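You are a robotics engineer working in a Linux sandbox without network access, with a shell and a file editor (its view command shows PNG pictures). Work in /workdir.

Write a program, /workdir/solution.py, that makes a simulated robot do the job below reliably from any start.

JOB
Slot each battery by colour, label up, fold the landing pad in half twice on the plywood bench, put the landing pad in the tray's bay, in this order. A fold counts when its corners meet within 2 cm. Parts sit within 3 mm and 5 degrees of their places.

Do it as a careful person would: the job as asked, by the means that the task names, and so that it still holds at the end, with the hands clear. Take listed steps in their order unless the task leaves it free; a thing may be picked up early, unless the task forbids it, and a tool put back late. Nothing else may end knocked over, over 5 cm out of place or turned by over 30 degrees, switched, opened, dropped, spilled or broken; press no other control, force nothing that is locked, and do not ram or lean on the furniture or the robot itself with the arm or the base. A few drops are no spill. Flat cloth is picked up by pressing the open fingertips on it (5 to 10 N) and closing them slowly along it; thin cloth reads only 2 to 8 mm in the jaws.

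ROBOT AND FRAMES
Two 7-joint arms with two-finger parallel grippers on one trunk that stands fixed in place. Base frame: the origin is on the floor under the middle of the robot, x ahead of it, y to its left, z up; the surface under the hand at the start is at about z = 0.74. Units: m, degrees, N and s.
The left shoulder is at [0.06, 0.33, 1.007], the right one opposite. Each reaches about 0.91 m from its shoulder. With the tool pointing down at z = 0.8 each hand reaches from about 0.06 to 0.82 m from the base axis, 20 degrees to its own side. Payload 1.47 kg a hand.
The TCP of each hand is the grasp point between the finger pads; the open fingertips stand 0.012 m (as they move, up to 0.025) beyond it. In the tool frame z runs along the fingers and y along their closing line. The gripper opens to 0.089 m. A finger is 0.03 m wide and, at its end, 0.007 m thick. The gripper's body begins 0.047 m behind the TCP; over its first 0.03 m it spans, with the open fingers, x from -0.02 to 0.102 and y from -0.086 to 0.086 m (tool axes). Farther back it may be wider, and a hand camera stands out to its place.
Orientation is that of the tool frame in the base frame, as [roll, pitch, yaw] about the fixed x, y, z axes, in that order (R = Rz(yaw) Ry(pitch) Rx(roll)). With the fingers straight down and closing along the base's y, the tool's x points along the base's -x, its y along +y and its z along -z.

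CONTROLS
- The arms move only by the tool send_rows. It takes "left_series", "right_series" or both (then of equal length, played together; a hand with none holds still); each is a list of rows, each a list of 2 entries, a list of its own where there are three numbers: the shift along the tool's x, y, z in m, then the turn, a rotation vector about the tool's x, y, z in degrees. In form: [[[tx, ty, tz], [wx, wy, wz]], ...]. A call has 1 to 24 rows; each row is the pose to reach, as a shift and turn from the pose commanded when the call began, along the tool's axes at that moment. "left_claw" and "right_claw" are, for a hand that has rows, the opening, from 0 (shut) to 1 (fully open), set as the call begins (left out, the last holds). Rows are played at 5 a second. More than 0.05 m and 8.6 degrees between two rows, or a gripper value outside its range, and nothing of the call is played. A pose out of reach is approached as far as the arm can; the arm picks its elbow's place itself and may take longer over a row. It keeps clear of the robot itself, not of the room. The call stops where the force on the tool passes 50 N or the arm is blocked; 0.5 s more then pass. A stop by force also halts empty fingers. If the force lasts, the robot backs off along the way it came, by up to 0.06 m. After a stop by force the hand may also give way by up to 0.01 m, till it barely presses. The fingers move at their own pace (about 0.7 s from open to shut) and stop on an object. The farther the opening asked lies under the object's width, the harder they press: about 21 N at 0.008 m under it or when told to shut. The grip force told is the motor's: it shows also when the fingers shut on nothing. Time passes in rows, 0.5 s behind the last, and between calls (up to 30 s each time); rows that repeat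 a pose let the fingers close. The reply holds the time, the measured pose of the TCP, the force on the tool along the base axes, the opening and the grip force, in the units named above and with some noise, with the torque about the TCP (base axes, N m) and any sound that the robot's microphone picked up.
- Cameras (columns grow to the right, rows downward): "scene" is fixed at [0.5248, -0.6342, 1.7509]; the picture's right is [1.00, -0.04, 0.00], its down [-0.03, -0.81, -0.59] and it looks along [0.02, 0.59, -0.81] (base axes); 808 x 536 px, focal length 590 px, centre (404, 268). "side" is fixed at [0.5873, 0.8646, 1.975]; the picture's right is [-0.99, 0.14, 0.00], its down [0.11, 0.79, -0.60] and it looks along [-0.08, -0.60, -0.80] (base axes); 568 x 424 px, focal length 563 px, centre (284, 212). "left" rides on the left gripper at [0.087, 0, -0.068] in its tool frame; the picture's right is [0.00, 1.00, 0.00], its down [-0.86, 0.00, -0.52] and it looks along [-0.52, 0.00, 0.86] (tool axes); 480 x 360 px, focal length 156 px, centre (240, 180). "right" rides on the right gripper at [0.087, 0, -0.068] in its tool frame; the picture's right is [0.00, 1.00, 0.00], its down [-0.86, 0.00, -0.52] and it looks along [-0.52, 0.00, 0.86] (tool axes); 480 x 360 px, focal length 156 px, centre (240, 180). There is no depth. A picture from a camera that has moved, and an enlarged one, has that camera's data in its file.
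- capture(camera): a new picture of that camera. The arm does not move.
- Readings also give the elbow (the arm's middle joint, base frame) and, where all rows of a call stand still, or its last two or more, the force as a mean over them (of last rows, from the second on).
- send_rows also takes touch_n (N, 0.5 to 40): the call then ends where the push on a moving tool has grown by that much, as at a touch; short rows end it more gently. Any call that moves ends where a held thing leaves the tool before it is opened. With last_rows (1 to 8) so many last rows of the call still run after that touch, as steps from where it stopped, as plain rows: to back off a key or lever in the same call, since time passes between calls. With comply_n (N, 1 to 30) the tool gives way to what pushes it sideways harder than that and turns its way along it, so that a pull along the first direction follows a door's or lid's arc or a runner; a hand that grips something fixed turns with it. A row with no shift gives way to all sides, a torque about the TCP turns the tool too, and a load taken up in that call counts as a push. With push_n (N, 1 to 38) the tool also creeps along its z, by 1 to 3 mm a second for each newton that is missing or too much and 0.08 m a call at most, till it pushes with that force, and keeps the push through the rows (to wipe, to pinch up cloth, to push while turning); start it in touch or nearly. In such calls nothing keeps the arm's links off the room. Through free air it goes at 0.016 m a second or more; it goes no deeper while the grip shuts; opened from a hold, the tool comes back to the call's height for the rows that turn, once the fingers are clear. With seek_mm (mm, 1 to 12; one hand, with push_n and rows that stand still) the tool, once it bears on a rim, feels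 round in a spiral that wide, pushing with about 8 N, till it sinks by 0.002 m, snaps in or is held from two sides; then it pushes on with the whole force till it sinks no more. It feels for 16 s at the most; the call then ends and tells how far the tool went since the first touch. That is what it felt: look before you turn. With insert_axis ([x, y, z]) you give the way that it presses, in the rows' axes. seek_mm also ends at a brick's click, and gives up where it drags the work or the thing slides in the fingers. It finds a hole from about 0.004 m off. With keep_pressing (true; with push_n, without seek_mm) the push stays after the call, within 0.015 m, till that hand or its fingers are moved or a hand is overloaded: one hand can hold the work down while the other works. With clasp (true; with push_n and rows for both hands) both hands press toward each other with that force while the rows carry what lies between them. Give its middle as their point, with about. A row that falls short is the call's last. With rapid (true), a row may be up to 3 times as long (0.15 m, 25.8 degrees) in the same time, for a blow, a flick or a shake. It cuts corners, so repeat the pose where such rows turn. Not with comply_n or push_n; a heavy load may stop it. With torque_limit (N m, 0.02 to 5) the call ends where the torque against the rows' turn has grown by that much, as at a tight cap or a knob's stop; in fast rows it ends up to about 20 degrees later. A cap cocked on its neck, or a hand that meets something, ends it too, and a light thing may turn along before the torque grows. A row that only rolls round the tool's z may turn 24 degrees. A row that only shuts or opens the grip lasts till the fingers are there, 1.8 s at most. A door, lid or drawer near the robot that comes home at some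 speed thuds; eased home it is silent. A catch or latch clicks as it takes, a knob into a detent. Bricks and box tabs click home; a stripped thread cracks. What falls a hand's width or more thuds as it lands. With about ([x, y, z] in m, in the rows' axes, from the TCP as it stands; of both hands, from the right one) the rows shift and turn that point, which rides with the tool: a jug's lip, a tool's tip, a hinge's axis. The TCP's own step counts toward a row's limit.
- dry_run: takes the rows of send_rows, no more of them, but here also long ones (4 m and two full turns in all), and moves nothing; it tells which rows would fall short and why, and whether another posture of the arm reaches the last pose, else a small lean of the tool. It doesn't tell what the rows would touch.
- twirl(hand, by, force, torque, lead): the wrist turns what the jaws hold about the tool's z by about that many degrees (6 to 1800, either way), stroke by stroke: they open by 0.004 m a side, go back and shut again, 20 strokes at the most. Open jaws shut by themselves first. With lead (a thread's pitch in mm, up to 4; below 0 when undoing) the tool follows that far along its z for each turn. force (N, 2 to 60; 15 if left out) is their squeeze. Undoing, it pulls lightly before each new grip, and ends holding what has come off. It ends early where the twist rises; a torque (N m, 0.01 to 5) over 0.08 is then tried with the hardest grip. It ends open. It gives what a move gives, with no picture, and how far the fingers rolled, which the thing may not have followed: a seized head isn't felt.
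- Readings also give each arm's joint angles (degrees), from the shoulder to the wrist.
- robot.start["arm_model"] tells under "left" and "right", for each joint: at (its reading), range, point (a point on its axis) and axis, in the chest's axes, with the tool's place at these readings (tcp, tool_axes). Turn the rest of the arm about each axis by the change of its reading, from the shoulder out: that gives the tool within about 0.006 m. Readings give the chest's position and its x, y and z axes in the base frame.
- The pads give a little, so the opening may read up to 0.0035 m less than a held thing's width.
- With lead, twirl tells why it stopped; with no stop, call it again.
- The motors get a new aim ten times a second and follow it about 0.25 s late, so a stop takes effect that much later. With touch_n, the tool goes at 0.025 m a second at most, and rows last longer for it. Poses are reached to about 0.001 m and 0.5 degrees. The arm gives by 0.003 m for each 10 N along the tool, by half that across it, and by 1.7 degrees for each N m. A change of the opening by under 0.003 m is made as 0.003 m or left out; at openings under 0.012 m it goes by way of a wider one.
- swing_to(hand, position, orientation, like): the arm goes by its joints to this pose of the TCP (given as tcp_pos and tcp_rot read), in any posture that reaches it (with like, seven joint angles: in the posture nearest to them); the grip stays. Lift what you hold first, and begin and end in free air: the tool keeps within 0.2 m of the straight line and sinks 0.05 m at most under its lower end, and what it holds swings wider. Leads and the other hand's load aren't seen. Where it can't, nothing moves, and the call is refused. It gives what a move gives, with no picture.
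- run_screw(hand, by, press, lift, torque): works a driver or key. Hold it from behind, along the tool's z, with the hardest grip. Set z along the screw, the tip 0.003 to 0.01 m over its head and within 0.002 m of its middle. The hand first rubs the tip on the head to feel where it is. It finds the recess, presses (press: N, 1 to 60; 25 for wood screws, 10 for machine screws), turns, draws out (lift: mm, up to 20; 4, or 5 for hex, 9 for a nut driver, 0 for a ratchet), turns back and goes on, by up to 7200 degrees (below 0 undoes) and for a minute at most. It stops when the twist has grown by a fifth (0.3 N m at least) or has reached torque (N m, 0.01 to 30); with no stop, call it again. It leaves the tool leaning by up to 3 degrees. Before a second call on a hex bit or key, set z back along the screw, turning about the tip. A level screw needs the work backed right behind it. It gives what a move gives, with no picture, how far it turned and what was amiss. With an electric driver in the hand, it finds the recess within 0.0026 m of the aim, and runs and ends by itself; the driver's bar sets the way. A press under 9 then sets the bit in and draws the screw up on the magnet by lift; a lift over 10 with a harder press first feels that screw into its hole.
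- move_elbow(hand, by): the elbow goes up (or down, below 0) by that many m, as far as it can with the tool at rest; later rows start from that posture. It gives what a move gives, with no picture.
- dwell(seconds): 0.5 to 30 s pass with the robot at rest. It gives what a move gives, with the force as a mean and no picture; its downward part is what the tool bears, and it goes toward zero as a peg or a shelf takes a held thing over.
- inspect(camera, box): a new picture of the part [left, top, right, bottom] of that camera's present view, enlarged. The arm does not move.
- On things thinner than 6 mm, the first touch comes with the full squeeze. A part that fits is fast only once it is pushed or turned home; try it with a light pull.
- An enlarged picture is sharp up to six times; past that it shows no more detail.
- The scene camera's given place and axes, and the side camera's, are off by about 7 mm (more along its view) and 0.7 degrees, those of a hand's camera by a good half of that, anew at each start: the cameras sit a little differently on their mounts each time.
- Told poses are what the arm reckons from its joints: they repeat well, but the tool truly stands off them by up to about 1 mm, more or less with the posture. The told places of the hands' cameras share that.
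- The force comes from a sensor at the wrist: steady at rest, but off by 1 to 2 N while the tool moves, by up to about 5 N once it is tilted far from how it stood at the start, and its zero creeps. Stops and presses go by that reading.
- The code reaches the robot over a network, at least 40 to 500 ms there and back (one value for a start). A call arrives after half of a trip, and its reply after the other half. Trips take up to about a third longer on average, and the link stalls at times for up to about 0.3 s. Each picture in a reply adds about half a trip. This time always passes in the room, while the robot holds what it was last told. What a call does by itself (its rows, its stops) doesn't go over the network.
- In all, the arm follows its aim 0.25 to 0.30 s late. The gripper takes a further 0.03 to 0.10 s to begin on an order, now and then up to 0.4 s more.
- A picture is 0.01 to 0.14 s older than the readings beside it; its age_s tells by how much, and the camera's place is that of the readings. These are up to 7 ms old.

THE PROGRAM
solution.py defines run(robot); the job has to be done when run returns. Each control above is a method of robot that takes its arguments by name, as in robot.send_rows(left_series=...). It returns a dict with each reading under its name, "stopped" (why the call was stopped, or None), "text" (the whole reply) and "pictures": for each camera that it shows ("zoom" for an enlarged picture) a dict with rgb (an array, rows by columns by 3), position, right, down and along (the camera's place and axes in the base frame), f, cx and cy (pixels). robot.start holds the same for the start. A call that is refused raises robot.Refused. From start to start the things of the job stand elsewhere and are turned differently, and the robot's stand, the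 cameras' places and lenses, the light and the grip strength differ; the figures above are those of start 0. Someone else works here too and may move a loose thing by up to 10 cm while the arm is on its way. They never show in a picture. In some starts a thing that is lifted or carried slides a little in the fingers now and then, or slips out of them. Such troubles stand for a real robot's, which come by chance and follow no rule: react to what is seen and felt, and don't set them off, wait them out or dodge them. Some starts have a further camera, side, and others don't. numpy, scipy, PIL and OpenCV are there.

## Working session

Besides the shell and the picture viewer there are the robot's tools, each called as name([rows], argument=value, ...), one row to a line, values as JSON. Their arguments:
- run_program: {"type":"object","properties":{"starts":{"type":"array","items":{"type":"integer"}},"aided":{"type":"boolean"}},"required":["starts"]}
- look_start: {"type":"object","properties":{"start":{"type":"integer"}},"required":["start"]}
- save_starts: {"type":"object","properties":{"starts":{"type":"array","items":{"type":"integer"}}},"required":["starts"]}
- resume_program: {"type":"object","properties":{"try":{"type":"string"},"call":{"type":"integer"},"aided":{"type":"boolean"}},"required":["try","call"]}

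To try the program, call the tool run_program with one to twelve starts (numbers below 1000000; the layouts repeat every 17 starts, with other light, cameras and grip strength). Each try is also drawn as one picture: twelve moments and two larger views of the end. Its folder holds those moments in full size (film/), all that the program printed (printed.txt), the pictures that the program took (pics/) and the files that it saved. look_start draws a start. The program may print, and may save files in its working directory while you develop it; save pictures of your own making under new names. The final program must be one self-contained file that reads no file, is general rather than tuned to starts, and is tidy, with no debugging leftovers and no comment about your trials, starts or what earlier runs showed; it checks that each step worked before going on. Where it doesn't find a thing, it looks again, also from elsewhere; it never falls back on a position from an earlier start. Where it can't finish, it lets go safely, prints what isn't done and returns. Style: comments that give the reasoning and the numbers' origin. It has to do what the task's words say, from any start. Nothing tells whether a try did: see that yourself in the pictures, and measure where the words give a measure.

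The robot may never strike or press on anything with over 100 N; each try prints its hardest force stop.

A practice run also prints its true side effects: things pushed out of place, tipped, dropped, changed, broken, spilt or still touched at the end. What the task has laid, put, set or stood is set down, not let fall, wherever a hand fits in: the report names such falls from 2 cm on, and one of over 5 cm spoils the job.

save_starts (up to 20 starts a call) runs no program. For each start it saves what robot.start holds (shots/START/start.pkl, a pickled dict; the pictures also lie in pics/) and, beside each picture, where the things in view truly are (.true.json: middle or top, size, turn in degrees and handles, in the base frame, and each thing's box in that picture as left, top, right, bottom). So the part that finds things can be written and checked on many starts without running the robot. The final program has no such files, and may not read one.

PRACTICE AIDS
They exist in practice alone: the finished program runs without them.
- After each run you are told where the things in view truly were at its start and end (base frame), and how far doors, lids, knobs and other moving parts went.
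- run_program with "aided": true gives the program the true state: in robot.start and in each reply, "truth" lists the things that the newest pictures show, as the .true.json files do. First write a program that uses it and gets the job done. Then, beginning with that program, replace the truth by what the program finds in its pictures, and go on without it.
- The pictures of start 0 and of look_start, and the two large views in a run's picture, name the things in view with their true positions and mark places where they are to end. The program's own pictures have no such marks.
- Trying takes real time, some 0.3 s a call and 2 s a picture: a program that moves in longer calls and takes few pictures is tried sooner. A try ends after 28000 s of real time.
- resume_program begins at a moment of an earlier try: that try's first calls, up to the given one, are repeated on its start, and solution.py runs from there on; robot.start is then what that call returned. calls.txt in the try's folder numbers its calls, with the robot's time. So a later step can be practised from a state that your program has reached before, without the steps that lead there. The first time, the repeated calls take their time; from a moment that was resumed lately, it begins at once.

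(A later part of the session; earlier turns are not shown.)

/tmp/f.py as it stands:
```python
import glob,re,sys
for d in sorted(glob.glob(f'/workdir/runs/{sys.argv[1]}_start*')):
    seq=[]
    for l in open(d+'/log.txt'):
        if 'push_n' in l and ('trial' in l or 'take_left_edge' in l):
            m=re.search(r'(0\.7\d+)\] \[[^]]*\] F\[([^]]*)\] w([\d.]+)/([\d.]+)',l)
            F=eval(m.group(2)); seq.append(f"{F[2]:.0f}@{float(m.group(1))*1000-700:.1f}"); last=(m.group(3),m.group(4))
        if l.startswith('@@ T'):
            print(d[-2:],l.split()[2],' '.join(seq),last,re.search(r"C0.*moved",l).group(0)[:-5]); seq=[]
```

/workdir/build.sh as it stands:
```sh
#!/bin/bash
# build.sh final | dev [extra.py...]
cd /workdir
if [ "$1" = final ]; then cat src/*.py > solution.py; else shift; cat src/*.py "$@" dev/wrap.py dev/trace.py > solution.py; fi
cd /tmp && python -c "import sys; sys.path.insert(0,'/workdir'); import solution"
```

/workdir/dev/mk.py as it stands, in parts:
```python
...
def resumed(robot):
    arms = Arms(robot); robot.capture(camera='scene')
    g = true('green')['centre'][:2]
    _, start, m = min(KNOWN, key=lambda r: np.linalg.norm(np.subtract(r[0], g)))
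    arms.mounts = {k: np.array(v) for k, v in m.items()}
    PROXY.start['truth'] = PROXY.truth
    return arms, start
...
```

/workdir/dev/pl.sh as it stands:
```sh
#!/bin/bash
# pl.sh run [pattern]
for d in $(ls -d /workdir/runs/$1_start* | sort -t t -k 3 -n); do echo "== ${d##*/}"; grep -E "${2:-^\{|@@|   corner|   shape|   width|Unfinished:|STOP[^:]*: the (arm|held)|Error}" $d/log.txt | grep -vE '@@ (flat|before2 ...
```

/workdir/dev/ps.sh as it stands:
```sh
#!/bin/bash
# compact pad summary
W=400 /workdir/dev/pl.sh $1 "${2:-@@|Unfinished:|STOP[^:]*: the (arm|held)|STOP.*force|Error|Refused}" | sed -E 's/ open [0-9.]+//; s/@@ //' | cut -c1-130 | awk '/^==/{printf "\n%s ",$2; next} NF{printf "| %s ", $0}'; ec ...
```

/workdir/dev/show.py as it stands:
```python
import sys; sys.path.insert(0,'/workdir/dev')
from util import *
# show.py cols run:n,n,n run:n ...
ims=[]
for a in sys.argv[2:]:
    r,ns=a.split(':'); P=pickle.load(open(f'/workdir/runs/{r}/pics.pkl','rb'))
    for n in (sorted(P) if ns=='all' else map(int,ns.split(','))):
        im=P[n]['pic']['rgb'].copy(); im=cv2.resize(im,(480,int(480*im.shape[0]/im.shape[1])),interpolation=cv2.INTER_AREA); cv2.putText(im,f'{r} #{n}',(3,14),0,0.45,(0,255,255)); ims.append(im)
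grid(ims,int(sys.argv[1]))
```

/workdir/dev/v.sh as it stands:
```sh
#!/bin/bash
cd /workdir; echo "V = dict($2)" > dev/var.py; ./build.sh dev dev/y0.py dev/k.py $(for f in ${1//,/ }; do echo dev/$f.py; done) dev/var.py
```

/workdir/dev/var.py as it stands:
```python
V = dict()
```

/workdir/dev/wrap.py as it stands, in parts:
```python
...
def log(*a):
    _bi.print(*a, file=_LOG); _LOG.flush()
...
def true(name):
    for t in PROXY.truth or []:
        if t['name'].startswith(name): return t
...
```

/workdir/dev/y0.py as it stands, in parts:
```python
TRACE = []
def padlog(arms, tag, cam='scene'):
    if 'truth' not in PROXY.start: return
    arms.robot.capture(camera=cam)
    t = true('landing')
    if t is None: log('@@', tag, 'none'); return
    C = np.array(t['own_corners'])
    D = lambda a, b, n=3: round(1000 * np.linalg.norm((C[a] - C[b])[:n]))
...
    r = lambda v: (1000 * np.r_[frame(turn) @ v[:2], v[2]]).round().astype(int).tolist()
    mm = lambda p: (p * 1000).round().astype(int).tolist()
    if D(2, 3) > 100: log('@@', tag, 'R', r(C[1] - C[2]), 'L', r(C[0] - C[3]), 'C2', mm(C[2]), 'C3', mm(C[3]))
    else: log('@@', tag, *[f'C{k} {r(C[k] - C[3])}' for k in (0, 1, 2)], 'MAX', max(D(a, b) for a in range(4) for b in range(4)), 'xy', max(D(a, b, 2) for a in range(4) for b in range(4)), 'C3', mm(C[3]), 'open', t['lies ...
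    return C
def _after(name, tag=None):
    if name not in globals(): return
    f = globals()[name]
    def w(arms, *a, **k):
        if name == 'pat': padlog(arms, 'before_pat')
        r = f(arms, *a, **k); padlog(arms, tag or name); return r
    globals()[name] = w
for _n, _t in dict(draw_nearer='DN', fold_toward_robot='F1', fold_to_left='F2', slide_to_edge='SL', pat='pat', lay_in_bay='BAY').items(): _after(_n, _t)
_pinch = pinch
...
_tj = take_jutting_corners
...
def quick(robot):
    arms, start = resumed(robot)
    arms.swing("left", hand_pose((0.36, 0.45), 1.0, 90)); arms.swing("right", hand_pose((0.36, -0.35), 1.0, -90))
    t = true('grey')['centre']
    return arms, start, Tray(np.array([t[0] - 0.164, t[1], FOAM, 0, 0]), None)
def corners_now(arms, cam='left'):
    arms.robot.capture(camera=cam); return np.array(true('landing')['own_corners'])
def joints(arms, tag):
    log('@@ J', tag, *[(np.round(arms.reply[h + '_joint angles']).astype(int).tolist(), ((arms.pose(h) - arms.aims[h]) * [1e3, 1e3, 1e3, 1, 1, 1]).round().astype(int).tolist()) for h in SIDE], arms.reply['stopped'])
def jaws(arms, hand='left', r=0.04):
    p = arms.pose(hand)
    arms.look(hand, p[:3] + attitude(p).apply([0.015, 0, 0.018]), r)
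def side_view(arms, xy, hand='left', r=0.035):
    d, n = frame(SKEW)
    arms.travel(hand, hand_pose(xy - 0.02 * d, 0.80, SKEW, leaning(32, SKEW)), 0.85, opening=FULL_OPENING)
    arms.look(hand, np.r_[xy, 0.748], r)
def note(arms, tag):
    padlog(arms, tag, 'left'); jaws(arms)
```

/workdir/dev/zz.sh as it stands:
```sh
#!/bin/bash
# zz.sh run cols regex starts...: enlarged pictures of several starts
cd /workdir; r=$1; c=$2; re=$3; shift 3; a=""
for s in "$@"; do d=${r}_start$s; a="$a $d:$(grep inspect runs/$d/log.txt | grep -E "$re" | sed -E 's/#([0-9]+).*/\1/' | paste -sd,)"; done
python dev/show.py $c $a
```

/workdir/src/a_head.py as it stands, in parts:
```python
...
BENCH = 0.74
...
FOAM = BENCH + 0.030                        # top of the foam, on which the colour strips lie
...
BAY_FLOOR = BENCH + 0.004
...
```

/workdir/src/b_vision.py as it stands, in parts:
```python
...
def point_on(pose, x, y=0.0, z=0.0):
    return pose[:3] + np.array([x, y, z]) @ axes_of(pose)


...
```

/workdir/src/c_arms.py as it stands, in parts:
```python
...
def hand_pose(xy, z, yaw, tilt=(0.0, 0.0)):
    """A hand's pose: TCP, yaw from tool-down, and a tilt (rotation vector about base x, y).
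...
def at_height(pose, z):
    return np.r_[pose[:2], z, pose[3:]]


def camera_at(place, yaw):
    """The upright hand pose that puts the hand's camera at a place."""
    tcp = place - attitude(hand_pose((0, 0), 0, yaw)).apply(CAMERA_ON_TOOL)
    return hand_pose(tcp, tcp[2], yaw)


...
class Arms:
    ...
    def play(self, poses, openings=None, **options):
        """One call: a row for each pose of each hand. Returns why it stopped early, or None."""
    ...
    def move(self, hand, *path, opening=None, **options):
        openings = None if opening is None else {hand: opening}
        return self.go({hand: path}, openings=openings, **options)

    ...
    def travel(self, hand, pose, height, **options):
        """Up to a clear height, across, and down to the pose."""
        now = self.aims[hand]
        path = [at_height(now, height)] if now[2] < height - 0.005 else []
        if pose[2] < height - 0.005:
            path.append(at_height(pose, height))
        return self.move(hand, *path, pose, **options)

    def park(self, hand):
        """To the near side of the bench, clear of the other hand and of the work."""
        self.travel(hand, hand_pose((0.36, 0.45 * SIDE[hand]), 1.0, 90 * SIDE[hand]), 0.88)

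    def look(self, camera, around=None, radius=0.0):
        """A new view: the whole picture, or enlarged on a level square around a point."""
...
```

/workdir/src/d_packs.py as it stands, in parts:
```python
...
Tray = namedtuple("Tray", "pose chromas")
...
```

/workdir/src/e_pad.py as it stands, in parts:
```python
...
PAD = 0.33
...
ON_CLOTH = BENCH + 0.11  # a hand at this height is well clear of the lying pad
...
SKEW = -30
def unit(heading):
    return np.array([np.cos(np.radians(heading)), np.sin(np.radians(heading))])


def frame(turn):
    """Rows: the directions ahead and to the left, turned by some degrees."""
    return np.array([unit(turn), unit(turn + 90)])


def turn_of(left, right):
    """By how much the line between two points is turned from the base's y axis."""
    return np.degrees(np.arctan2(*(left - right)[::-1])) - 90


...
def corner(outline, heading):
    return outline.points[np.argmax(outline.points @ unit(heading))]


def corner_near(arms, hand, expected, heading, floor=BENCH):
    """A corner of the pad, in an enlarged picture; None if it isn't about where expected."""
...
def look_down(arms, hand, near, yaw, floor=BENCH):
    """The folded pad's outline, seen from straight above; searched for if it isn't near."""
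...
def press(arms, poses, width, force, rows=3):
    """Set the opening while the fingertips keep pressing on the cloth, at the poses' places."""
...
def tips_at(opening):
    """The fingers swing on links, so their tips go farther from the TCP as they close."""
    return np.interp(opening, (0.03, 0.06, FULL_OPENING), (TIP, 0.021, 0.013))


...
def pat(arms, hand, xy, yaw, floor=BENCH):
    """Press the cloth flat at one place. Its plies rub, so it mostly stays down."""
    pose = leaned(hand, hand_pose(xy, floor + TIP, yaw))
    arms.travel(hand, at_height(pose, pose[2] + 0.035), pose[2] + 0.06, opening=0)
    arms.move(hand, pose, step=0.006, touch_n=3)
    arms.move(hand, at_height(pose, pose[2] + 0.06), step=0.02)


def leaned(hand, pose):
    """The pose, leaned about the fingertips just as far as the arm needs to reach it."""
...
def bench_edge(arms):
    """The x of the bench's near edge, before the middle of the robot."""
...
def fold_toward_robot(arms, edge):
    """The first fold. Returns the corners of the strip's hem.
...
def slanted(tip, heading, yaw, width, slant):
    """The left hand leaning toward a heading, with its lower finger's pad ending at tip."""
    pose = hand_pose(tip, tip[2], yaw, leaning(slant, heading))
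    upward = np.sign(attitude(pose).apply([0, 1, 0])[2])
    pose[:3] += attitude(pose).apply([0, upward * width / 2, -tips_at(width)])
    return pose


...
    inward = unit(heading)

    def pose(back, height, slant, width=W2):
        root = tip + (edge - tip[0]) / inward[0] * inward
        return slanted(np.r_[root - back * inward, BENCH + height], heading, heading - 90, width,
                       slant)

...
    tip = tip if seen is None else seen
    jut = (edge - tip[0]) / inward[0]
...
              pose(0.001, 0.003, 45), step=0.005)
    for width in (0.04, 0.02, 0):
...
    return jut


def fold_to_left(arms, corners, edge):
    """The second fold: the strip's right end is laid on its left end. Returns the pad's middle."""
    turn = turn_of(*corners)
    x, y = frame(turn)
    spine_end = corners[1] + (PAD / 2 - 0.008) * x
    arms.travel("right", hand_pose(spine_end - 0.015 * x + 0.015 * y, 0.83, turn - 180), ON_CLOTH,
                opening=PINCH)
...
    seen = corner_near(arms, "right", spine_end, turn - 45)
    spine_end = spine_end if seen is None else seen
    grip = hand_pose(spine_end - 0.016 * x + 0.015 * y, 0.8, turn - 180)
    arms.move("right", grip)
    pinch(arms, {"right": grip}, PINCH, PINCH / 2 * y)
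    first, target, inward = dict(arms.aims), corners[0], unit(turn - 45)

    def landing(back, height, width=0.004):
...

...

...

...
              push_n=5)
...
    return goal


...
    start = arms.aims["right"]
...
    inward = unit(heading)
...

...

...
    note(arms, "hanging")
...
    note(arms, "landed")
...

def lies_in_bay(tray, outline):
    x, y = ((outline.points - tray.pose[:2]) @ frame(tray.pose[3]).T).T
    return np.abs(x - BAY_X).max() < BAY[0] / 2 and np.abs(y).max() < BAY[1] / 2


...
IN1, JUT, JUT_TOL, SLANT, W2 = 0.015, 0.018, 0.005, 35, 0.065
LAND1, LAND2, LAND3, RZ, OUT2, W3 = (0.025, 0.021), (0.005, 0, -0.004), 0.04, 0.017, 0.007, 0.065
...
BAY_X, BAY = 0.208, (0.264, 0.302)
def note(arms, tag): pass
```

View /tmp/a.png

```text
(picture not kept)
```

```bash
cd /workdir; cp src/e_pad.py dev/e_pad_v6.txt; python - <<'E'
s=open('src/e_pad.py').read()
a=s.index('def take_jutting_corners'); b=s.index('def fold_to_left')
s=s[:a]+'''def take_jutting_corners(arms, hand, tip, heading, edge):
    """Take the corners that jut out at tip by their faces. Returns how deep they lie."""
    inward = unit(heading)

    def pose(back, height, slant, width=W2):
        root = tip + (edge - tip[0]) / inward[0] * inward
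        return slanted(np.r_[root - back * inward, BENCH + height], heading, heading - 90, width,
                       slant)

    arms.travel(hand, pose(0.04, 0.03, 28), ON_CLOTH, opening=W2)
    seen = corner_near(arms, hand, tip, heading + 180, BENCH - 0.005)
    tip = tip if seen is None else seen
    jut = (edge - tip[0]) / inward[0]
    arms.move(hand, pose(jut + 0.01, 0.004, 28), pose(jut - 0.006, -0.024, 28), step=0.01)
    arms.move(hand, pose(jut - 0.007, -0.005, 35), pose(jut - 0.012, 0.006, 45),
              pose(0.001, 0.003, 45), step=0.005)
    for width in (0.04, 0.02, 0):
        arms.play({hand: [pose(0.001, 0.003, 45, width)] * 2}, {hand: width})
    return jut


'''+s[b:]
s=s.replace('take_jutting_corners(arms, corners[1], turn, edge)','take_jutting_corners(arms, "left", corners[1], turn + 45, edge)')
a=s.index('def take_spine'); b=s.index('def lies_in_bay')
s=s[:a]+'''def slide_to_edge(arms, tip, heading, edge):
    """Turn and slide the folded pad under two fingertips till its corners jut out. Returns where."""
    opening, goal = 0.08, np.array([edge - JUT2, 0.0])

    def pose(tip, heading, z=BENCH + tips_at(opening) + 0.006):
        return hand_pose(tip + (0.05 + opening / 2) * unit(heading), z, heading - 90)

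    arms.travel("right", pose(tip, heading, BENCH + 0.06), ON_CLOTH, opening=opening)
    arms.move("right", pose(tip, heading), step=0.01)
    press(arms, {"right": pose(tip, heading)}, opening, 5)
    z = arms.aims["right"][2]
    arms.move("right", pose(goal + 0.04 * unit(HEAD), HEAD, z), pose(goal, HEAD, z), step=0.015,
              push_n=5)
    arms.move("right", at_height(arms.pose("right"), ON_CLOTH), step=0.02)
    return goal


def lay_in_bay(arms, tray, depth):
    """Carry the pad by its corners, and draw it into the bay so that it trails flat."""
    hanging = PAD / np.sqrt(2) - depth
    start = arms.aims["right"]
    heading = tray.pose[3] + BAYHEAD
    inward = unit(heading)
    end = point_on(tray.pose, BAY_X)[:2] - (PAD / np.sqrt(8) - depth) * inward
    yaw = heading - 90 - 180 * FLIP

    def station(to_go, height, slant=0, width=0.006):
        return leaned("right", slanted(np.r_[end + to_go * inward, BAY_FLOOR + height], heading, yaw,
                                       width, slant))

    # High enough to clear the slotted packs, whose tops are 49 mm over the bench, by 25 mm.
    high = 0.049 + 0.025 + hanging
    lift = [slanted(np.r_[start[:2] + ahead * unit(HEAD), BENCH + height], HEAD, HEAD - 90, 0.006, slant)
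            for ahead, height, slant in ((0.04, 0.06, 35), (0.12, 0.17, 15), (0.18, high, 0))]
    arms.move("right", *lift, step=0.02)
    arms.move("right", station(TOUCH, high), step=0.03)
    note(arms, "hanging")
    arms.move("right", station(TOUCH, hanging + 0.02), station(TOUCH - 0.07, hanging - 0.02),
              station(0.03, 0.06, SL3), step=0.02)
    arms.move("right", station(0, RZ3, SL3), step=0.01)
    note(arms, "landed")
    arms.play({"right": [station(0, RZ3, SL3, width) for width in (0.014, 0.024, 0.024)]},
              {"right": 0.024})
    arms.move("right", station(-0.025, RZ3 + 0.03, SL3, 0.024), station(-0.025, 0.1, SL3, 0.024),
              step=0.01)


'''+s[b:]
s=s.replace('FLIP = -1\n','FLIP, JUT2, HEAD, BAYHEAD, TOUCH, SL3, RZ3 = 0, 0.021, 0, -45, 0.21, 15, 0.017\n')
open('src/e_pad.py','w').write(s)
y=open('dev/y0.py').read()
a=y.index('def padlog'); b=y.index('def _after')
y=y[:a]+'''def padlog(arms, tag, cam='scene'):
    if 'truth' not in PROXY.start: return
    arms.robot.capture(camera=cam)
    t = true('landing')
    if t is None: log('@@', tag, 'none'); return
    C = np.array(t['own_corners'])
    D = lambda a, b, n=3: round(1000 * np.linalg.norm((C[a] - C[b])[:n]))
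    turn = SKEW if D(2, 3) > 100 or C[3, 1] > 0.15 else 45 + np.degrees(np.arctan2(*(np.array(t['centre'][:2]) - C[:, :2].mean(axis=0))[::-1]))
    r = lambda v: (1000 * np.r_[frame(turn) @ v[:2], v[2]]).round().astype(int).tolist()
    mm = lambda p: (p * 1000).round().astype(int).tolist()
    if D(2, 3) > 100: log('@@', tag, 'R', r(C[1] - C[2]), 'L', r(C[0] - C[3]), 'C2', mm(C[2]), 'C3', mm(C[3]))
    else: log('@@', tag, *[f'C{k} {r(C[k] - C[3])}' for k in (0, 1, 2)], 'MAX', max(D(a, b) for a in range(4) for b in range(4)), 'xy', max(D(a, b, 2) for a in range(4) for b in range(4)), 'C3', mm(C[3]), 'open', t['lies_open'], 'top', t['top_z'])
    return C
'''+y[b:]
y=y.replace("take_spine='TS'","slide_to_edge='SL'")
y=y.replace("""def take_jutting_corners(arms, *a, **k):
    r = _tj(arms, *a, **k); padlog(arms, 'T', 'left'); log('@@ depth', round(1000 * r), 'w', round(1000 * arms.width('left'), 1)); jaws(arms); return r""",
"""def take_jutting_corners(arms, hand, *a, **k):
    r = _tj(arms, hand, *a, **k); padlog(arms, 'T', hand); log('@@ depth', round(1000 * r), 'w', round(1000 * arms.width(hand), 1)); jaws(arms, hand); return r""")
y=y.replace("padlog(arms, tag, 'left'); jaws(arms)","padlog(arms, tag, 'left'); jaws(arms)")
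open('dev/y0.py','w').write(y)
E
cat > dev/d3.py <<'E'
def note(arms, tag):
    padlog(arms, tag, 'right'); jaws(arms, 'right'); joints(arms, tag)
def DEV(robot):
    globals().update(V)
    arms, start = resumed(robot)
    t = true('grey')['centre']; tray = Tray(np.array([t[0] - 0.164, t[1], FOAM, 0, 0]), None)
    edge = 0.22
    pad = look_down(arms, 'right', np.array([0.4, 0.13]), -180)
    tip = slide_to_edge(arms, corner(pad, pad.turn + 135), pad.turn - 45, edge)
    depth = take_jutting_corners(arms, 'right', tip, HEAD, edge); joints(arms, 'T')
    lay_in_bay(arms, tray, depth)
    pad = look_down(arms, "right", point_on(tray.pose, BAY_X)[:2], -180, BAY_FLOOR)
    log('@@ inbay', lies_in_bay(tray, pad), pad.middle - point_on(tray.pose, BAY_X)[:2], round(pad.turn))
    pat(arms, "right", corner(pad, BAYHEAD + 180) + 0.02 * unit(BAYHEAD), -180, BAY_FLOOR)
    arms.park('right')
    arms.look('scene', np.r_[pad.middle, BAY_FLOOR], 0.13)
E
dev/v.sh d3 ""
```

```text
(no output)
```

resume_program(try="074_start18", call=66, aided=true)

```text
start 18: the program ran to its end; ended at 97 s after 1 calls; force stops 0; side effects: none; picture: runs/076_start18/film.png
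truly, at the start (base frame, m): green flight pack middle [0.621, -0.187, 0.756], turned -103.0 degrees; pink flight pack middle [0.532, -0.118, 0.756], turned -58.0 degrees; white flight pack middle [0.527, -0.215, 0.756], turned -88.0 degrees; blue flight pack middle [0.633, -0.062, 0.756], turned -109.0 degrees; landing pad middle [0.607, 0.151, 0.741], its own corners [[0.469, 0.335, 0.741], [0.428, 0.01, 0.741], [0.757, -0.026, 0.741], [0.668, 0.167, 0.741]], 88% lying open; plywood bench top [0.625, -0.325, 0.74], turned -90.0 degrees; tray's bay top [0.714, -0.45, 0.744], turned -90.0 degrees; grey field tray middle [0.67, -0.45, 0.758], turned -90.0 degrees
truly, at the end (base frame, m): green flight pack middle [0.621, -0.187, 0.756], turned -103.0 degrees; pink flight pack middle [0.532, -0.118, 0.756], turned -58.0 degrees; white flight pack middle [0.527, -0.215, 0.756], turned -88.0 degrees; blue flight pack middle [0.633, -0.062, 0.756], turned -109.0 degrees; landing pad middle [0.398, 0.135, 0.744], its own corners [[0.37, 0.249, 0.741], [0.375, 0.246, 0.749], [0.375, 0.242, 0.757], [0.373, 0.244, 0.741]], 26% lying open; plywood bench top [0.625, -0.325, 0.74], turned -90.0 degrees; tray's bay top [0.714, -0.45, 0.744], turned -90.0 degrees; white lead middle [0.6, 0.535, 0.742]; yellow lead middle [0.6, 0.68, 0.742]
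tre']; tray = Tray(np.array([t[0] - 0.164, t[1], FOAM, 0, 0]), None)
        ~~~~~~~~~~~~^^^^^^^^^^
TypeError: 'NoneType' object is not subscriptable
```

```bash
cd /workdir; rm -f /tmp/a.png; dev/ps.sh 076; dev/zz.sh 076 3 "inspect" 18
```

```text
076_start18 | TypeError: NoneType object is not subscriptable 
Traceback (most recent call last):
  File "/workdir/dev/show.py", line 7, in <module>
    for n in (sorted(P) if ns=='all' else map(int,ns.split(','))):
              ^^^^^^^^^^^^^^^^^^^^^^^^^^^^^^^^^^^^^^^^^^^^^^^^^^
ValueError: invalid literal for int() with base 10: ''
```

View /tmp/a.png

```text
The path /tmp/a.png does not exist. Please provide a valid path.
```

```bash
cd /workdir; sed -i "s/t = true('grey')\['centre'\]; tray/t = [0.67, -0.45 if start in (18, 21, 23, 33) else -0.4]; tray/" dev/d3.py; dev/v.sh d3 ""
```

```text
(no output)
```

resume_program(try="074_start18", call=66, aided=true)

```text
start 18: the program ran to its end; ended at 153 s after 43 calls; force stops 0; side effects: none; picture: runs/077_start18/film.png
truly, at the start (base frame, m): green flight pack middle [0.621, -0.187, 0.756], turned -103.0 degrees; pink flight pack middle [0.532, -0.118, 0.756], turned -58.0 degrees; white flight pack middle [0.527, -0.215, 0.756], turned -88.0 degrees; blue flight pack middle [0.633, -0.062, 0.756], turned -109.0 degrees; landing pad middle [0.607, 0.151, 0.741], its own corners [[0.469, 0.335, 0.741], [0.428, 0.01, 0.741], [0.757, -0.026, 0.741], [0.668, 0.167, 0.741]], 88% lying open; plywood bench top [0.625, -0.325, 0.74], turned -90.0 degrees; tray's bay top [0.714, -0.45, 0.744], turned -90.0 degrees; grey field tray middle [0.67, -0.45, 0.758], turned -90.0 degrees
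truly, at the end (base frame, m): green flight pack middle [0.621, -0.187, 0.756], turned -103.0 degrees; pink flight pack middle [0.532, -0.118, 0.756], turned -58.0 degrees; white flight pack middle [0.527, -0.215, 0.756], turned -88.0 degrees; blue flight pack middle [0.633, -0.062, 0.756], turned -109.0 degrees; landing pad middle [0.701, -0.427, 0.747], its own corners [[0.61, -0.354, 0.745], [0.621, -0.355, 0.752], [0.624, -0.365, 0.754], [0.611, -0.353, 0.745]], 26% lying open; plywood bench top [0.625, -0.325, 0.74], turned -90.0 degrees; tray's bay top [0.714, -0.45, 0.744], turned -90.0 degrees; grey field tray middle [0.67, -0.45, 0.758], turned -90.0 degrees; white lead middle [0.6, 0.535, 0.742]; yellow lead middle [0.6, 0.68, 0.742]
```

```bash
cd /workdir; rm -f /tmp/a.png; dev/ps.sh 077; dev/zz.sh 077 3 "inspect" 18
```

```text
077_start18 | SL C0 [-6,3,0] C1 [1,5,10] C2 [1,0,16] MAX 18 xy 8 C3 [202,1,738] top 0.77 | T C0 [-6,3,6] C1 [1,6,6] C2 [0,3,6] MAX 9 xy 8 C3 [208,2,755] top 0.769 | depth 22 w 4.0 | J T ([24,-39,-37,138,-22,76,-90],[0,0,0,0,0,0]) ([-52,-15,139,150,-68,39,61],[0,1,2,0,0,-1]) None | hanging C0 [-1,4,7] C1 [2,1,7] C2 [0,1,5] MAX 8 xy 4 C3 [792,-530,1042] top 1.049 | J hanging ([24,-39,-37,138,-22,76,-90],[0,0,0,0,0,0]) ([-47,53,65,58,-56,66,-39],[0,-1,-1,0,0,0]) None | landed C0 [-1,-2,8] C1 [3,1,5] C2 [1,-1,4] MAX 8 xy 5 C3 [646,-378,777] top 0.785 | J landed ([24,-39,-37,138,-22,76,-90],[0,0,0,0,0,0]) ([-52,57,62,95,-56,64,-18],[0,0,0,0,0,0]) None | BAY C0 [0,-1,1] C1 [11,-4,9] C2 [12,-13,10] MAX 20 xy 18 C3 [611,-353,745] top 0.769 | inbay True [-0.0114  0.0246] 7 | before_pat C0 [0,-1,1] C1 [11,-4,9] C2 [12,-13,10] MAX 20 xy 18 C3 [611,-353,745] top 0.769 | #38 147.6  [pat<DEV] {touch_n: 3} r: [0.6291,-0.3694,0.7716] [-180.0,0.2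,-0.2] F[0.0,-0.4,1.7] w0.0/19.0 STOP row 6 (right hand):  | pat C0 [-1,-1,0] C1 [10,-3,7] C2 [12,-13,9] MAX 20 xy 18 C3 [611,-353,745] top 0.769 
```

View /tmp/a.png

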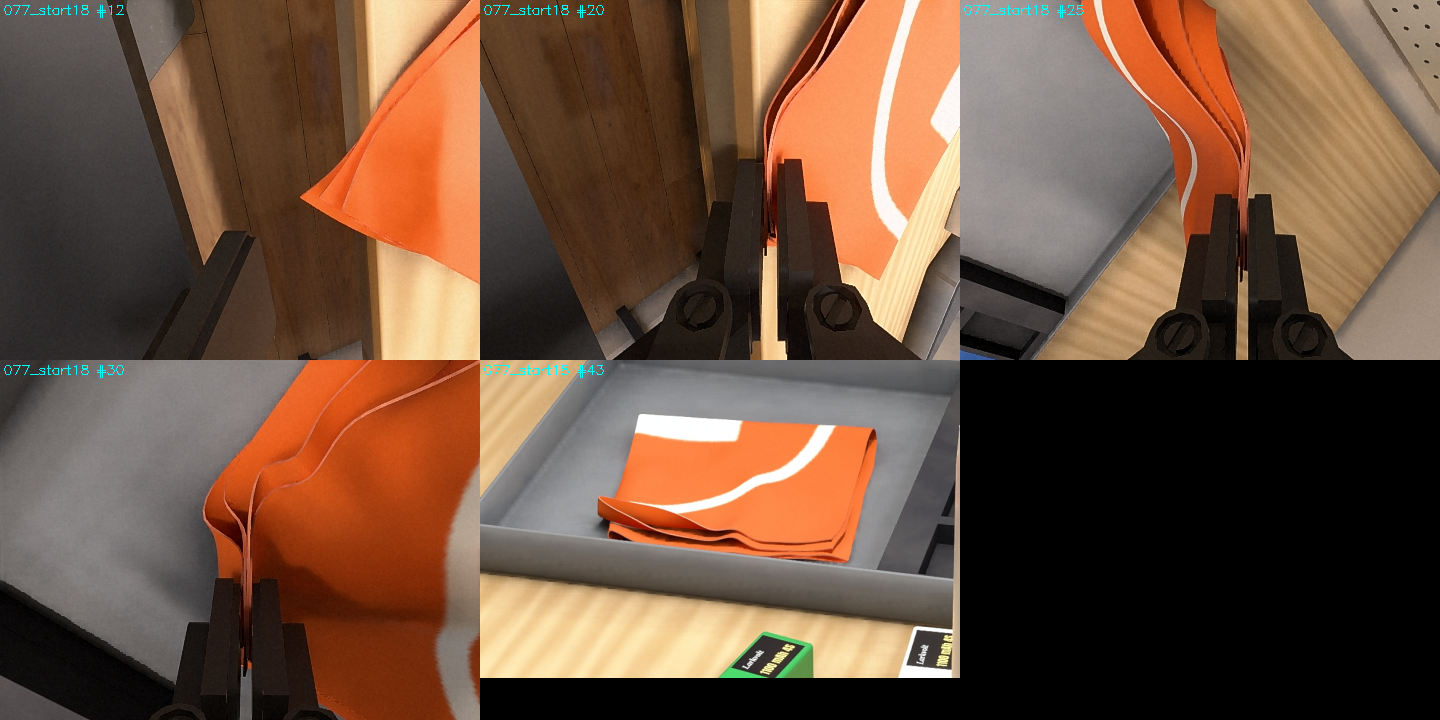

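```bash
cd /workdir; python - <<'E'
s=open('src/e_pad.py').read()
s=s.replace('''    arms.move("right", station(TOUCH, hanging + 0.02), station(TOUCH - 0.07, hanging - 0.02),
              station(0.03, 0.06, SL3), step=0.02)
    arms.move("right", station(0, RZ3, SL3), step=0.01)
''','''    arms.move("right", station(TOUCH, hanging + 0.02), station(TOUCH - 0.08, hanging - 0.02),
              station(0.07, 0.08, SL3), station(0.035, RZ3 + 0.008, SL3), step=0.02)
    note(arms, "low")
    arms.move("right", station(0, RZ3, SL3), step=0.01)
''')
s=s.replace("(PAD / np.sqrt(8) - depth) * inward","(PAD / np.sqrt(8) - depth + 0.015) * inward")
s=s.replace("-45, 0.21, 15, 0.017","-45, 0.275, 20, 0.017")
open('src/e_pad.py','w').write(s)
E
cat > dev/d3.py <<'E'
def note(arms, tag):
    padlog(arms, tag, 'right'); jaws(arms, 'right', 0.06)
    if tag == 'hanging': log('@@ mid', (1000 * (np.array(true('landing')['centre']) - arms.pose('right')[:3])).round())
def DEV(robot):
    globals().update(V)
    arms, start = resumed(robot)
    t = [0.67, -0.45 if start in (18, 21, 23, 33) else -0.4]; tray = Tray(np.array([t[0] - 0.164, t[1], FOAM, 0, 0]), None)
    edge = 0.22
    if arms.width('right') > 0.01:
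        pad = look_down(arms, 'right', np.array([0.4, 0.13]), -180)
        tip = slide_to_edge(arms, corner(pad, pad.turn + 135), pad.turn - 45, edge)
        depth = take_jutting_corners(arms, 'right', tip, HEAD, edge)
    else:
        depth = 0.022; arms.aims['right'][3] = -90
    lay_in_bay(arms, tray, depth)
    pad = look_down(arms, "right", point_on(tray.pose, BAY_X)[:2], -180, BAY_FLOOR)
    log('@@ inbay', lies_in_bay(tray, pad), pad.middle - point_on(tray.pose, BAY_X)[:2], round(pad.turn))
    arms.park('right')
    arms.look('scene', np.r_[pad.middle, BAY_FLOOR], 0.13)
E
dev/v.sh d3 ""; grep -n "take_jutting" runs/077_start18/log.txt | cut -c1-200 | tail -5; sed -n '80,88p' runs/077_start18/calls.txt; head -3 runs/077_start18/calls.txt
```

```text
17:#16 119.3  [take_jutting_corners<take_jutting_corners<DEV] {'right_claw': 0.22} r: [0.2077, -0.0019, 0.7663] [135.1, -0.1, 90.1] F[-1.1, 0.1, -0.5] w0.02/0.1  
18:#17 120.3  [take_jutting_corners<take_jutting_corners<DEV] {'right_claw': 0.0} r: [0.2017, -0.0002, 0.7628] [134.4, -0.2, 90.0] F[1.4, -0.2, 8.9] w0.004/25.5  
19:#18 capture {'camera': 'right'} [padlog<take_jutting_corners<DEV]
22:#19 capture {'camera': 'right'} [look<jaws<take_jutting_corners<DEV]
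23:#20 inspect {'camera': 'right', 'box': [114, 128, 321, 283]} [look<jaws<take_jutting_corners<DEV]
80 117.3 s send_rows
81 118.3 s send_rows
82 119.3 s send_rows
83 120.3 s send_rows
84 120.3 s capture
85 120.4 s capture
86 120.5 s inspect
87 125.7 s send_rows
88 131.1 s send_rows
1 0.1 s capture
2 2.2 s swing_to
3 7.8 s swing_to
```

resume_program(try="077_start18", call=83, aided=true)

```text
start 18: the program ran to its end; ended at 147 s after 22 calls; force stops 0; side effects: none; picture: runs/078_start18/film.png
truly, at the start (base frame, m): green flight pack middle [0.621, -0.187, 0.756], turned -103.0 degrees; pink flight pack middle [0.532, -0.118, 0.756], turned -58.0 degrees; white flight pack middle [0.527, -0.215, 0.756], turned -88.0 degrees; blue flight pack middle [0.633, -0.062, 0.756], turned -109.0 degrees; landing pad middle [0.607, 0.151, 0.741], its own corners [[0.469, 0.335, 0.741], [0.428, 0.01, 0.741], [0.757, -0.026, 0.741], [0.668, 0.167, 0.741]], 88% lying open; plywood bench top [0.625, -0.325, 0.74], turned -90.0 degrees; tray's bay top [0.714, -0.45, 0.744], turned -90.0 degrees; grey field tray middle [0.67, -0.45, 0.758], turned -90.0 degrees
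truly, at the end (base frame, m): green flight pack middle [0.621, -0.187, 0.756], turned -103.0 degrees; pink flight pack middle [0.532, -0.118, 0.756], turned -58.0 degrees; white flight pack middle [0.527, -0.215, 0.756], turned -88.0 degrees; blue flight pack middle [0.633, -0.062, 0.756], turned -109.0 degrees; landing pad middle [0.689, -0.419, 0.747], its own corners [[0.605, -0.338, 0.745], [0.612, -0.34, 0.753], [0.615, -0.347, 0.756], [0.609, -0.339, 0.745]], 26% lying open; plywood bench top [0.625, -0.325, 0.74], turned -90.0 degrees; tray's bay top [0.714, -0.45, 0.744], turned -90.0 degrees; grey field tray middle [0.67, -0.45, 0.758], turned -90.0 degrees; white lead middle [0.6, 0.535, 0.742]; yellow lead middle [0.6, 0.68, 0.742]
```

```bash
cd /workdir; rm -f /tmp/a.png; dev/ps.sh 078; dev/zz.sh 078 4 "inspect" 18
```

```text
078_start18 | hanging C0 [-2,4,6] C1 [2,2,7] C2 [-1,2,5] MAX 8 xy 5 C3 [825,-565,1036] top 1.043 | mid [  29.    6. -108.] | low C0 [-1,-1,8] C1 [3,1,5] C2 [1,-1,4] MAX 8 xy 4 C3 [660,-391,785] top 0.793 | landed C0 [-1,-2,8] C1 [3,1,5] C2 [1,-1,4] MAX 8 xy 5 C3 [635,-365,777] top 0.785 | BAY C0 [-4,1,0] C1 [3,-1,8] C2 [6,-8,11] MAX 17 xy 13 C3 [609,-339,745] top 0.773 | inbay True [-0.0243  0.0283] 2 
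```

View /tmp/a.png

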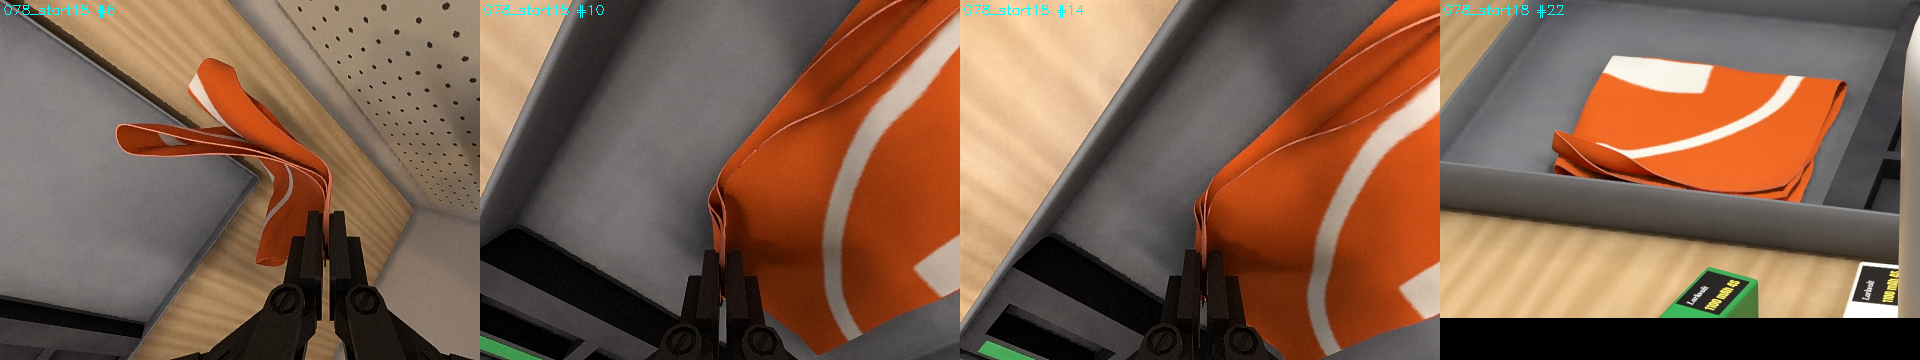

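```bash
cd /workdir; cat > dev/d4.py <<'E'
def note(arms, tag): padlog(arms, tag, 'left')
def fold_to_left(arms, corners, edge):
    turn = turn_of(*corners)
    x, y = frame(turn)
    arms.park('right')
    depth = take_jutting_corners(arms, "left", corners[1], turn + 45, edge)
    first, target, inward = arms.aims['left'], corners[0], unit(turn - 45)
    def landing(back, height, width=0.004):
        root = target + (depth + LAND2[0]) * inward + LAND2[1] * x + LAND2[2] * y
        return slanted(np.r_[root - back * inward, BENCH + height], turn - 45, turn + 45, width, SLANT)
    def station(part, rise, ahead=0):
        return first + part * (landing(0, 0.033) - first) + np.r_[ahead * x, rise, 0, 0, 0]
    A = V['A']
    arms.move('left', station(0.05, 0.03), station(0.25, 0.085, A * 0.5), station(0.5, 0.11, A), station(0.75, 0.08, A), step=0.02)
    arms.look('scene', np.r_[0.35, 0.13, 0.78], 0.2)
    seen = corner_near(arms, "left", target, turn + 135)
    target = target if seen is None else seen
    arms.move('left', station(0.95, 0.03, A * 0.7), station(1, 0), step=0.02)
    arms.move('left', landing(0, RZ), step=0.006)
    note(arms, "landed")
    arms.play({"left": [landing(0, RZ, width) for width in (0.012, 0.02, 0.02)]}, {"left": 0.02})
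    arms.move("left", landing(0.04, RZ + 0.055, 0.02), step=0.01)
    padlog(arms, 'F2', 'left')
    return target + PAD / 4 * (x - y)
def DEV(robot):
    globals().update(V)
    arms, start, tray = quick(robot)
    V['A'] = 0.0 if start in (18, 21) else 0.05
    edge = bench_edge(arms)
    near = fold_to_left(arms, fold_toward_robot(arms, edge), edge)
    c = corners_now(arms, 'left')[:, :2].mean(axis=0)
    arms.travel('left', camera_at(np.r_[near - 0.05 * unit(0), BENCH + 0.25], 0), 0.9)
    arms.look('left', np.r_[near, BENCH], 0.13)
    side_view(arms, c - 0.015 * unit(SKEW + 90))
E
dev/v.sh d4 ""
```

```text
(no output)
```

run_program(starts=[18,21,27,31], aided=true)

```text
start 18: the program ran to its end; ended at 89 s after 64 calls; force stops 0; side effects: none; picture: runs/079_start18/film.png
truly, at the start (base frame, m): green flight pack middle [0.621, -0.187, 0.756], turned -103.0 degrees; pink flight pack middle [0.532, -0.118, 0.756], turned -58.0 degrees; white flight pack middle [0.527, -0.215, 0.756], turned -88.0 degrees; blue flight pack middle [0.633, -0.062, 0.756], turned -109.0 degrees; landing pad middle [0.607, 0.151, 0.741], its own corners [[0.469, 0.335, 0.741], [0.428, 0.01, 0.741], [0.757, -0.026, 0.741], [0.668, 0.167, 0.741]], 88% lying open; plywood bench top [0.625, -0.325, 0.74], turned -90.0 degrees; tray's bay top [0.714, -0.45, 0.744], turned -90.0 degrees; grey field tray middle [0.67, -0.45, 0.758], turned -90.0 degrees
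truly, at the end (base frame, m): green flight pack middle [0.621, -0.187, 0.756], turned -103.0 degrees; pink flight pack middle [0.532, -0.118, 0.756], turned -58.0 degrees; white flight pack middle [0.527, -0.215, 0.756], turned -88.0 degrees; blue flight pack middle [0.633, -0.062, 0.756], turned -109.0 degrees; landing pad middle [0.387, 0.142, 0.745], its own corners [[0.377, 0.255, 0.741], [0.383, 0.256, 0.748], [0.384, 0.252, 0.752], [0.38, 0.251, 0.741]], 25% lying open; plywood bench top [0.625, -0.325, 0.74], turned -90.0 degrees; tray's bay top [0.714, -0.45, 0.744], turned -90.0 degrees; grey field tray middle [0.67, -0.45, 0.758], turned -90.0 degrees; white lead middle [0.6, 0.535, 0.742]; white plug middle [0.698, 0.495, 0.746], turned -90.0 degrees

start 21: the program ran to its end; ended at 89 s after 64 calls; force stops 0; side effects: none; picture: runs/079_start21/film.png
truly, at the start (base frame, m): green flight pack middle [0.646, -0.225, 0.756], turned -112.0 degrees; pink flight pack middle [0.568, -0.121, 0.756], turned -112.0 degrees; white flight pack middle [0.572, -0.218, 0.756], turned -120.0 degrees; blue flight pack middle [0.651, -0.054, 0.756], turned -75.0 degrees; landing pad middle [0.671, 0.148, 0.741], its own corners [[0.517, 0.318, 0.741], [0.507, -0.009, 0.741], [0.837, -0.014, 0.741], [0.73, 0.169, 0.741]], 88% lying open; plywood bench top [0.625, -0.325, 0.74], turned -90.0 degrees; tray's bay top [0.714, -0.45, 0.744], turned -90.0 degrees; grey field tray middle [0.67, -0.45, 0.758], turned -90.0 degrees
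truly, at the end (base frame, m): green flight pack middle [0.646, -0.225, 0.756], turned -112.0 degrees; pink flight pack middle [0.568, -0.121, 0.756], turned -112.0 degrees; white flight pack middle [0.572, -0.218, 0.756], turned -120.0 degrees; blue flight pack middle [0.651, -0.054, 0.756], turned -75.0 degrees; landing pad middle [0.386, 0.144, 0.745], its own corners [[0.378, 0.259, 0.741], [0.387, 0.258, 0.749], [0.389, 0.254, 0.751], [0.385, 0.254, 0.741]], 25% lying open; plywood bench top [0.625, -0.325, 0.74], turned -90.0 degrees; tray's bay top [0.714, -0.45, 0.744], turned -90.0 degrees; grey field tray middle [0.67, -0.45, 0.758], turned -90.0 degrees; white lead middle [0.6, 0.535, 0.742]; white plug middle [0.698, 0.495, 0.746], turned -90.0 degrees

start 27: the program ran to its end; ended at 89 s after 64 calls; force stops 0; side effects: none; picture: runs/079_start27/film.png
truly, at the start (base frame, m): green flight pack middle [0.656, -0.137, 0.756], turned -112.0 degrees; pink flight pack middle [0.53, -0.078, 0.756], turned -102.0 degrees; white flight pack middle [0.553, -0.178, 0.756], turned -111.0 degrees; blue flight pack middle [0.66, -0.048, 0.756], turned -76.0 degrees; landing pad middle [0.682, 0.2, 0.741], its own corners [[0.487, 0.322, 0.741], [0.566, 0.004, 0.741], [0.885, 0.089, 0.741], [0.733, 0.237, 0.741]], 89% lying open; plywood bench top [0.625, -0.275, 0.74], turned -90.0 degrees; tray's bay top [0.714, -0.4, 0.744], turned -90.0 degrees; grey field tray middle [0.67, -0.4, 0.758], turned -90.0 degrees
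truly, at the end (base frame, m): green flight pack middle [0.656, -0.137, 0.756], turned -112.0 degrees; pink flight pack middle [0.53, -0.078, 0.756], turned -102.0 degrees; white flight pack middle [0.553, -0.178, 0.756], turned -111.0 degrees; blue flight pack middle [0.66, -0.048, 0.756], turned -76.0 degrees; landing pad middle [0.36, 0.11, 0.745], its own corners [[0.367, 0.239, 0.741], [0.391, 0.188, 0.753], [0.187, 0.067, 0.732], [0.365, 0.238, 0.741]], 35% lying open; plywood bench top [0.625, -0.275, 0.74], turned -90.0 degrees; tray's bay top [0.714, -0.4, 0.744], turned -90.0 degrees; grey field tray middle [0.67, -0.4, 0.758], turned -90.0 degrees

start 31: the program ran to its end; ended at 95 s after 64 calls; force stops 0; side effects: none; picture: runs/079_start31/film.png
truly, at the start (base frame, m): green flight pack middle [0.667, -0.139, 0.756], turned -65.0 degrees; pink flight pack middle [0.577, -0.002, 0.756], turned -84.0 degrees; white flight pack middle [0.567, -0.124, 0.756], turned -118.0 degrees; blue flight pack middle [0.652, -0.018, 0.756], turned -95.0 degrees; landing pad middle [0.6, 0.225, 0.741], its own corners [[0.468, 0.414, 0.741], [0.416, 0.091, 0.741], [0.743, 0.043, 0.741], [0.661, 0.239, 0.741]], 88% lying open; plywood bench top [0.625, -0.275, 0.74], turned -90.0 degrees; tray's bay top [0.714, -0.4, 0.744], turned -90.0 degrees; grey field tray middle [0.67, -0.4, 0.758], turned -90.0 degrees
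truly, at the end (base frame, m): green flight pack middle [0.667, -0.139, 0.756], turned -65.0 degrees; pink flight pack middle [0.577, -0.002, 0.756], turned -84.0 degrees; white flight pack middle [0.567, -0.124, 0.756], turned -118.0 degrees; blue flight pack middle [0.652, -0.018, 0.756], turned -95.0 degrees; landing pad middle [0.388, 0.134, 0.746], its own corners [[0.368, 0.248, 0.741], [0.372, 0.246, 0.754], [0.375, 0.243, 0.752], [0.373, 0.245, 0.741]], 25% lying open; plywood bench top [0.625, -0.275, 0.74], turned -90.0 degrees; tray's bay top [0.714, -0.4, 0.744], turned -90.0 degrees; grey field tray middle [0.67, -0.4, 0.758], turned -90.0 degrees; white lead middle [0.6, 0.585, 0.742]
```

```bash
cd /workdir; rm -f /tmp/a.png; dev/ps.sh 079 | sed -E 's/C3 \[[0-9,-]+\]//g'; dev/zz.sh 079 4 "side_view|look<DEV" 18 21 27 31
```

```text
079_start18 | edge 221.5 | w 4.8 3.6 | hem -30.6 x 207 err [1,-3] [-1,3] z 0 | F1 R [3,1,3] L [5,2,1] C2 [202,-37,738]  | T R [-1,1,1] L [3,2,1] C2 [206,-37,759]  | depth 18 w 2.0 | landed C0 [-5,2,0] C1 [10,-16,34] C2 [14,-12,35] MAX 42 xy 23  top 0.776 | F2 C0 [-5,2,0] C1 [0,6,7] C2 [3,3,11] MAX 13 xy 8  top 0.776 
079_start21 | edge 219.5 | w 5.1 2.7 | hem -31.1 x 203 err [-2,-3] [-1,1] z -1 | F1 R [6,2,5] L [0,0,1] C2 [199,-35,737]  | T R [0,1,1] L [0,0,1] C2 [205,-36,759]  | depth 19 w 2.3 | landed C0 [-7,0,0] C1 [10,-16,33] C2 [12,-14,35] MAX 43 xy 24  top 0.779 | F2 C0 [-9,1,0] C1 [0,4,8] C2 [3,2,10] MAX 16 xy 12  top 0.779 
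079_start27 | edge 219.5 | w 2.4 4.1 | hem -29.9 x 200 err [0,-2] [-2,5] z -1 | F1 R [9,4,9] L [1,2,0] C2 [190,-43,725]  | T R [18,17,22] L [0,1,0] C2 [191,-43,716]  | depth 33 w 2.0 | landed R [112,202,24] L [1,2,0] C2 [188,67,732]  | F2 R [116,207,21] L [1,2,0] C2 [187,67,732]  
079_start31 | edge 221.5 | w 4.0 4.0 | hem -30.4 x 207 err [1,-3] [1,4] z -1 | F1 R [6,2,2] L [3,1,1] C2 [201,-43,738]  | T R [-2,-1,2] L [1,0,1] C2 [207,-42,760]  | depth 20 w 2.4 | landed C0 [-4,0,0] C1 [9,-17,35] C2 [13,-15,35] MAX 42 xy 23  top 0.784 | F2 C0 [-6,0,0] C1 [-1,0,13] C2 [3,-1,11] MAX 14 xy 9  top 0.784 
```

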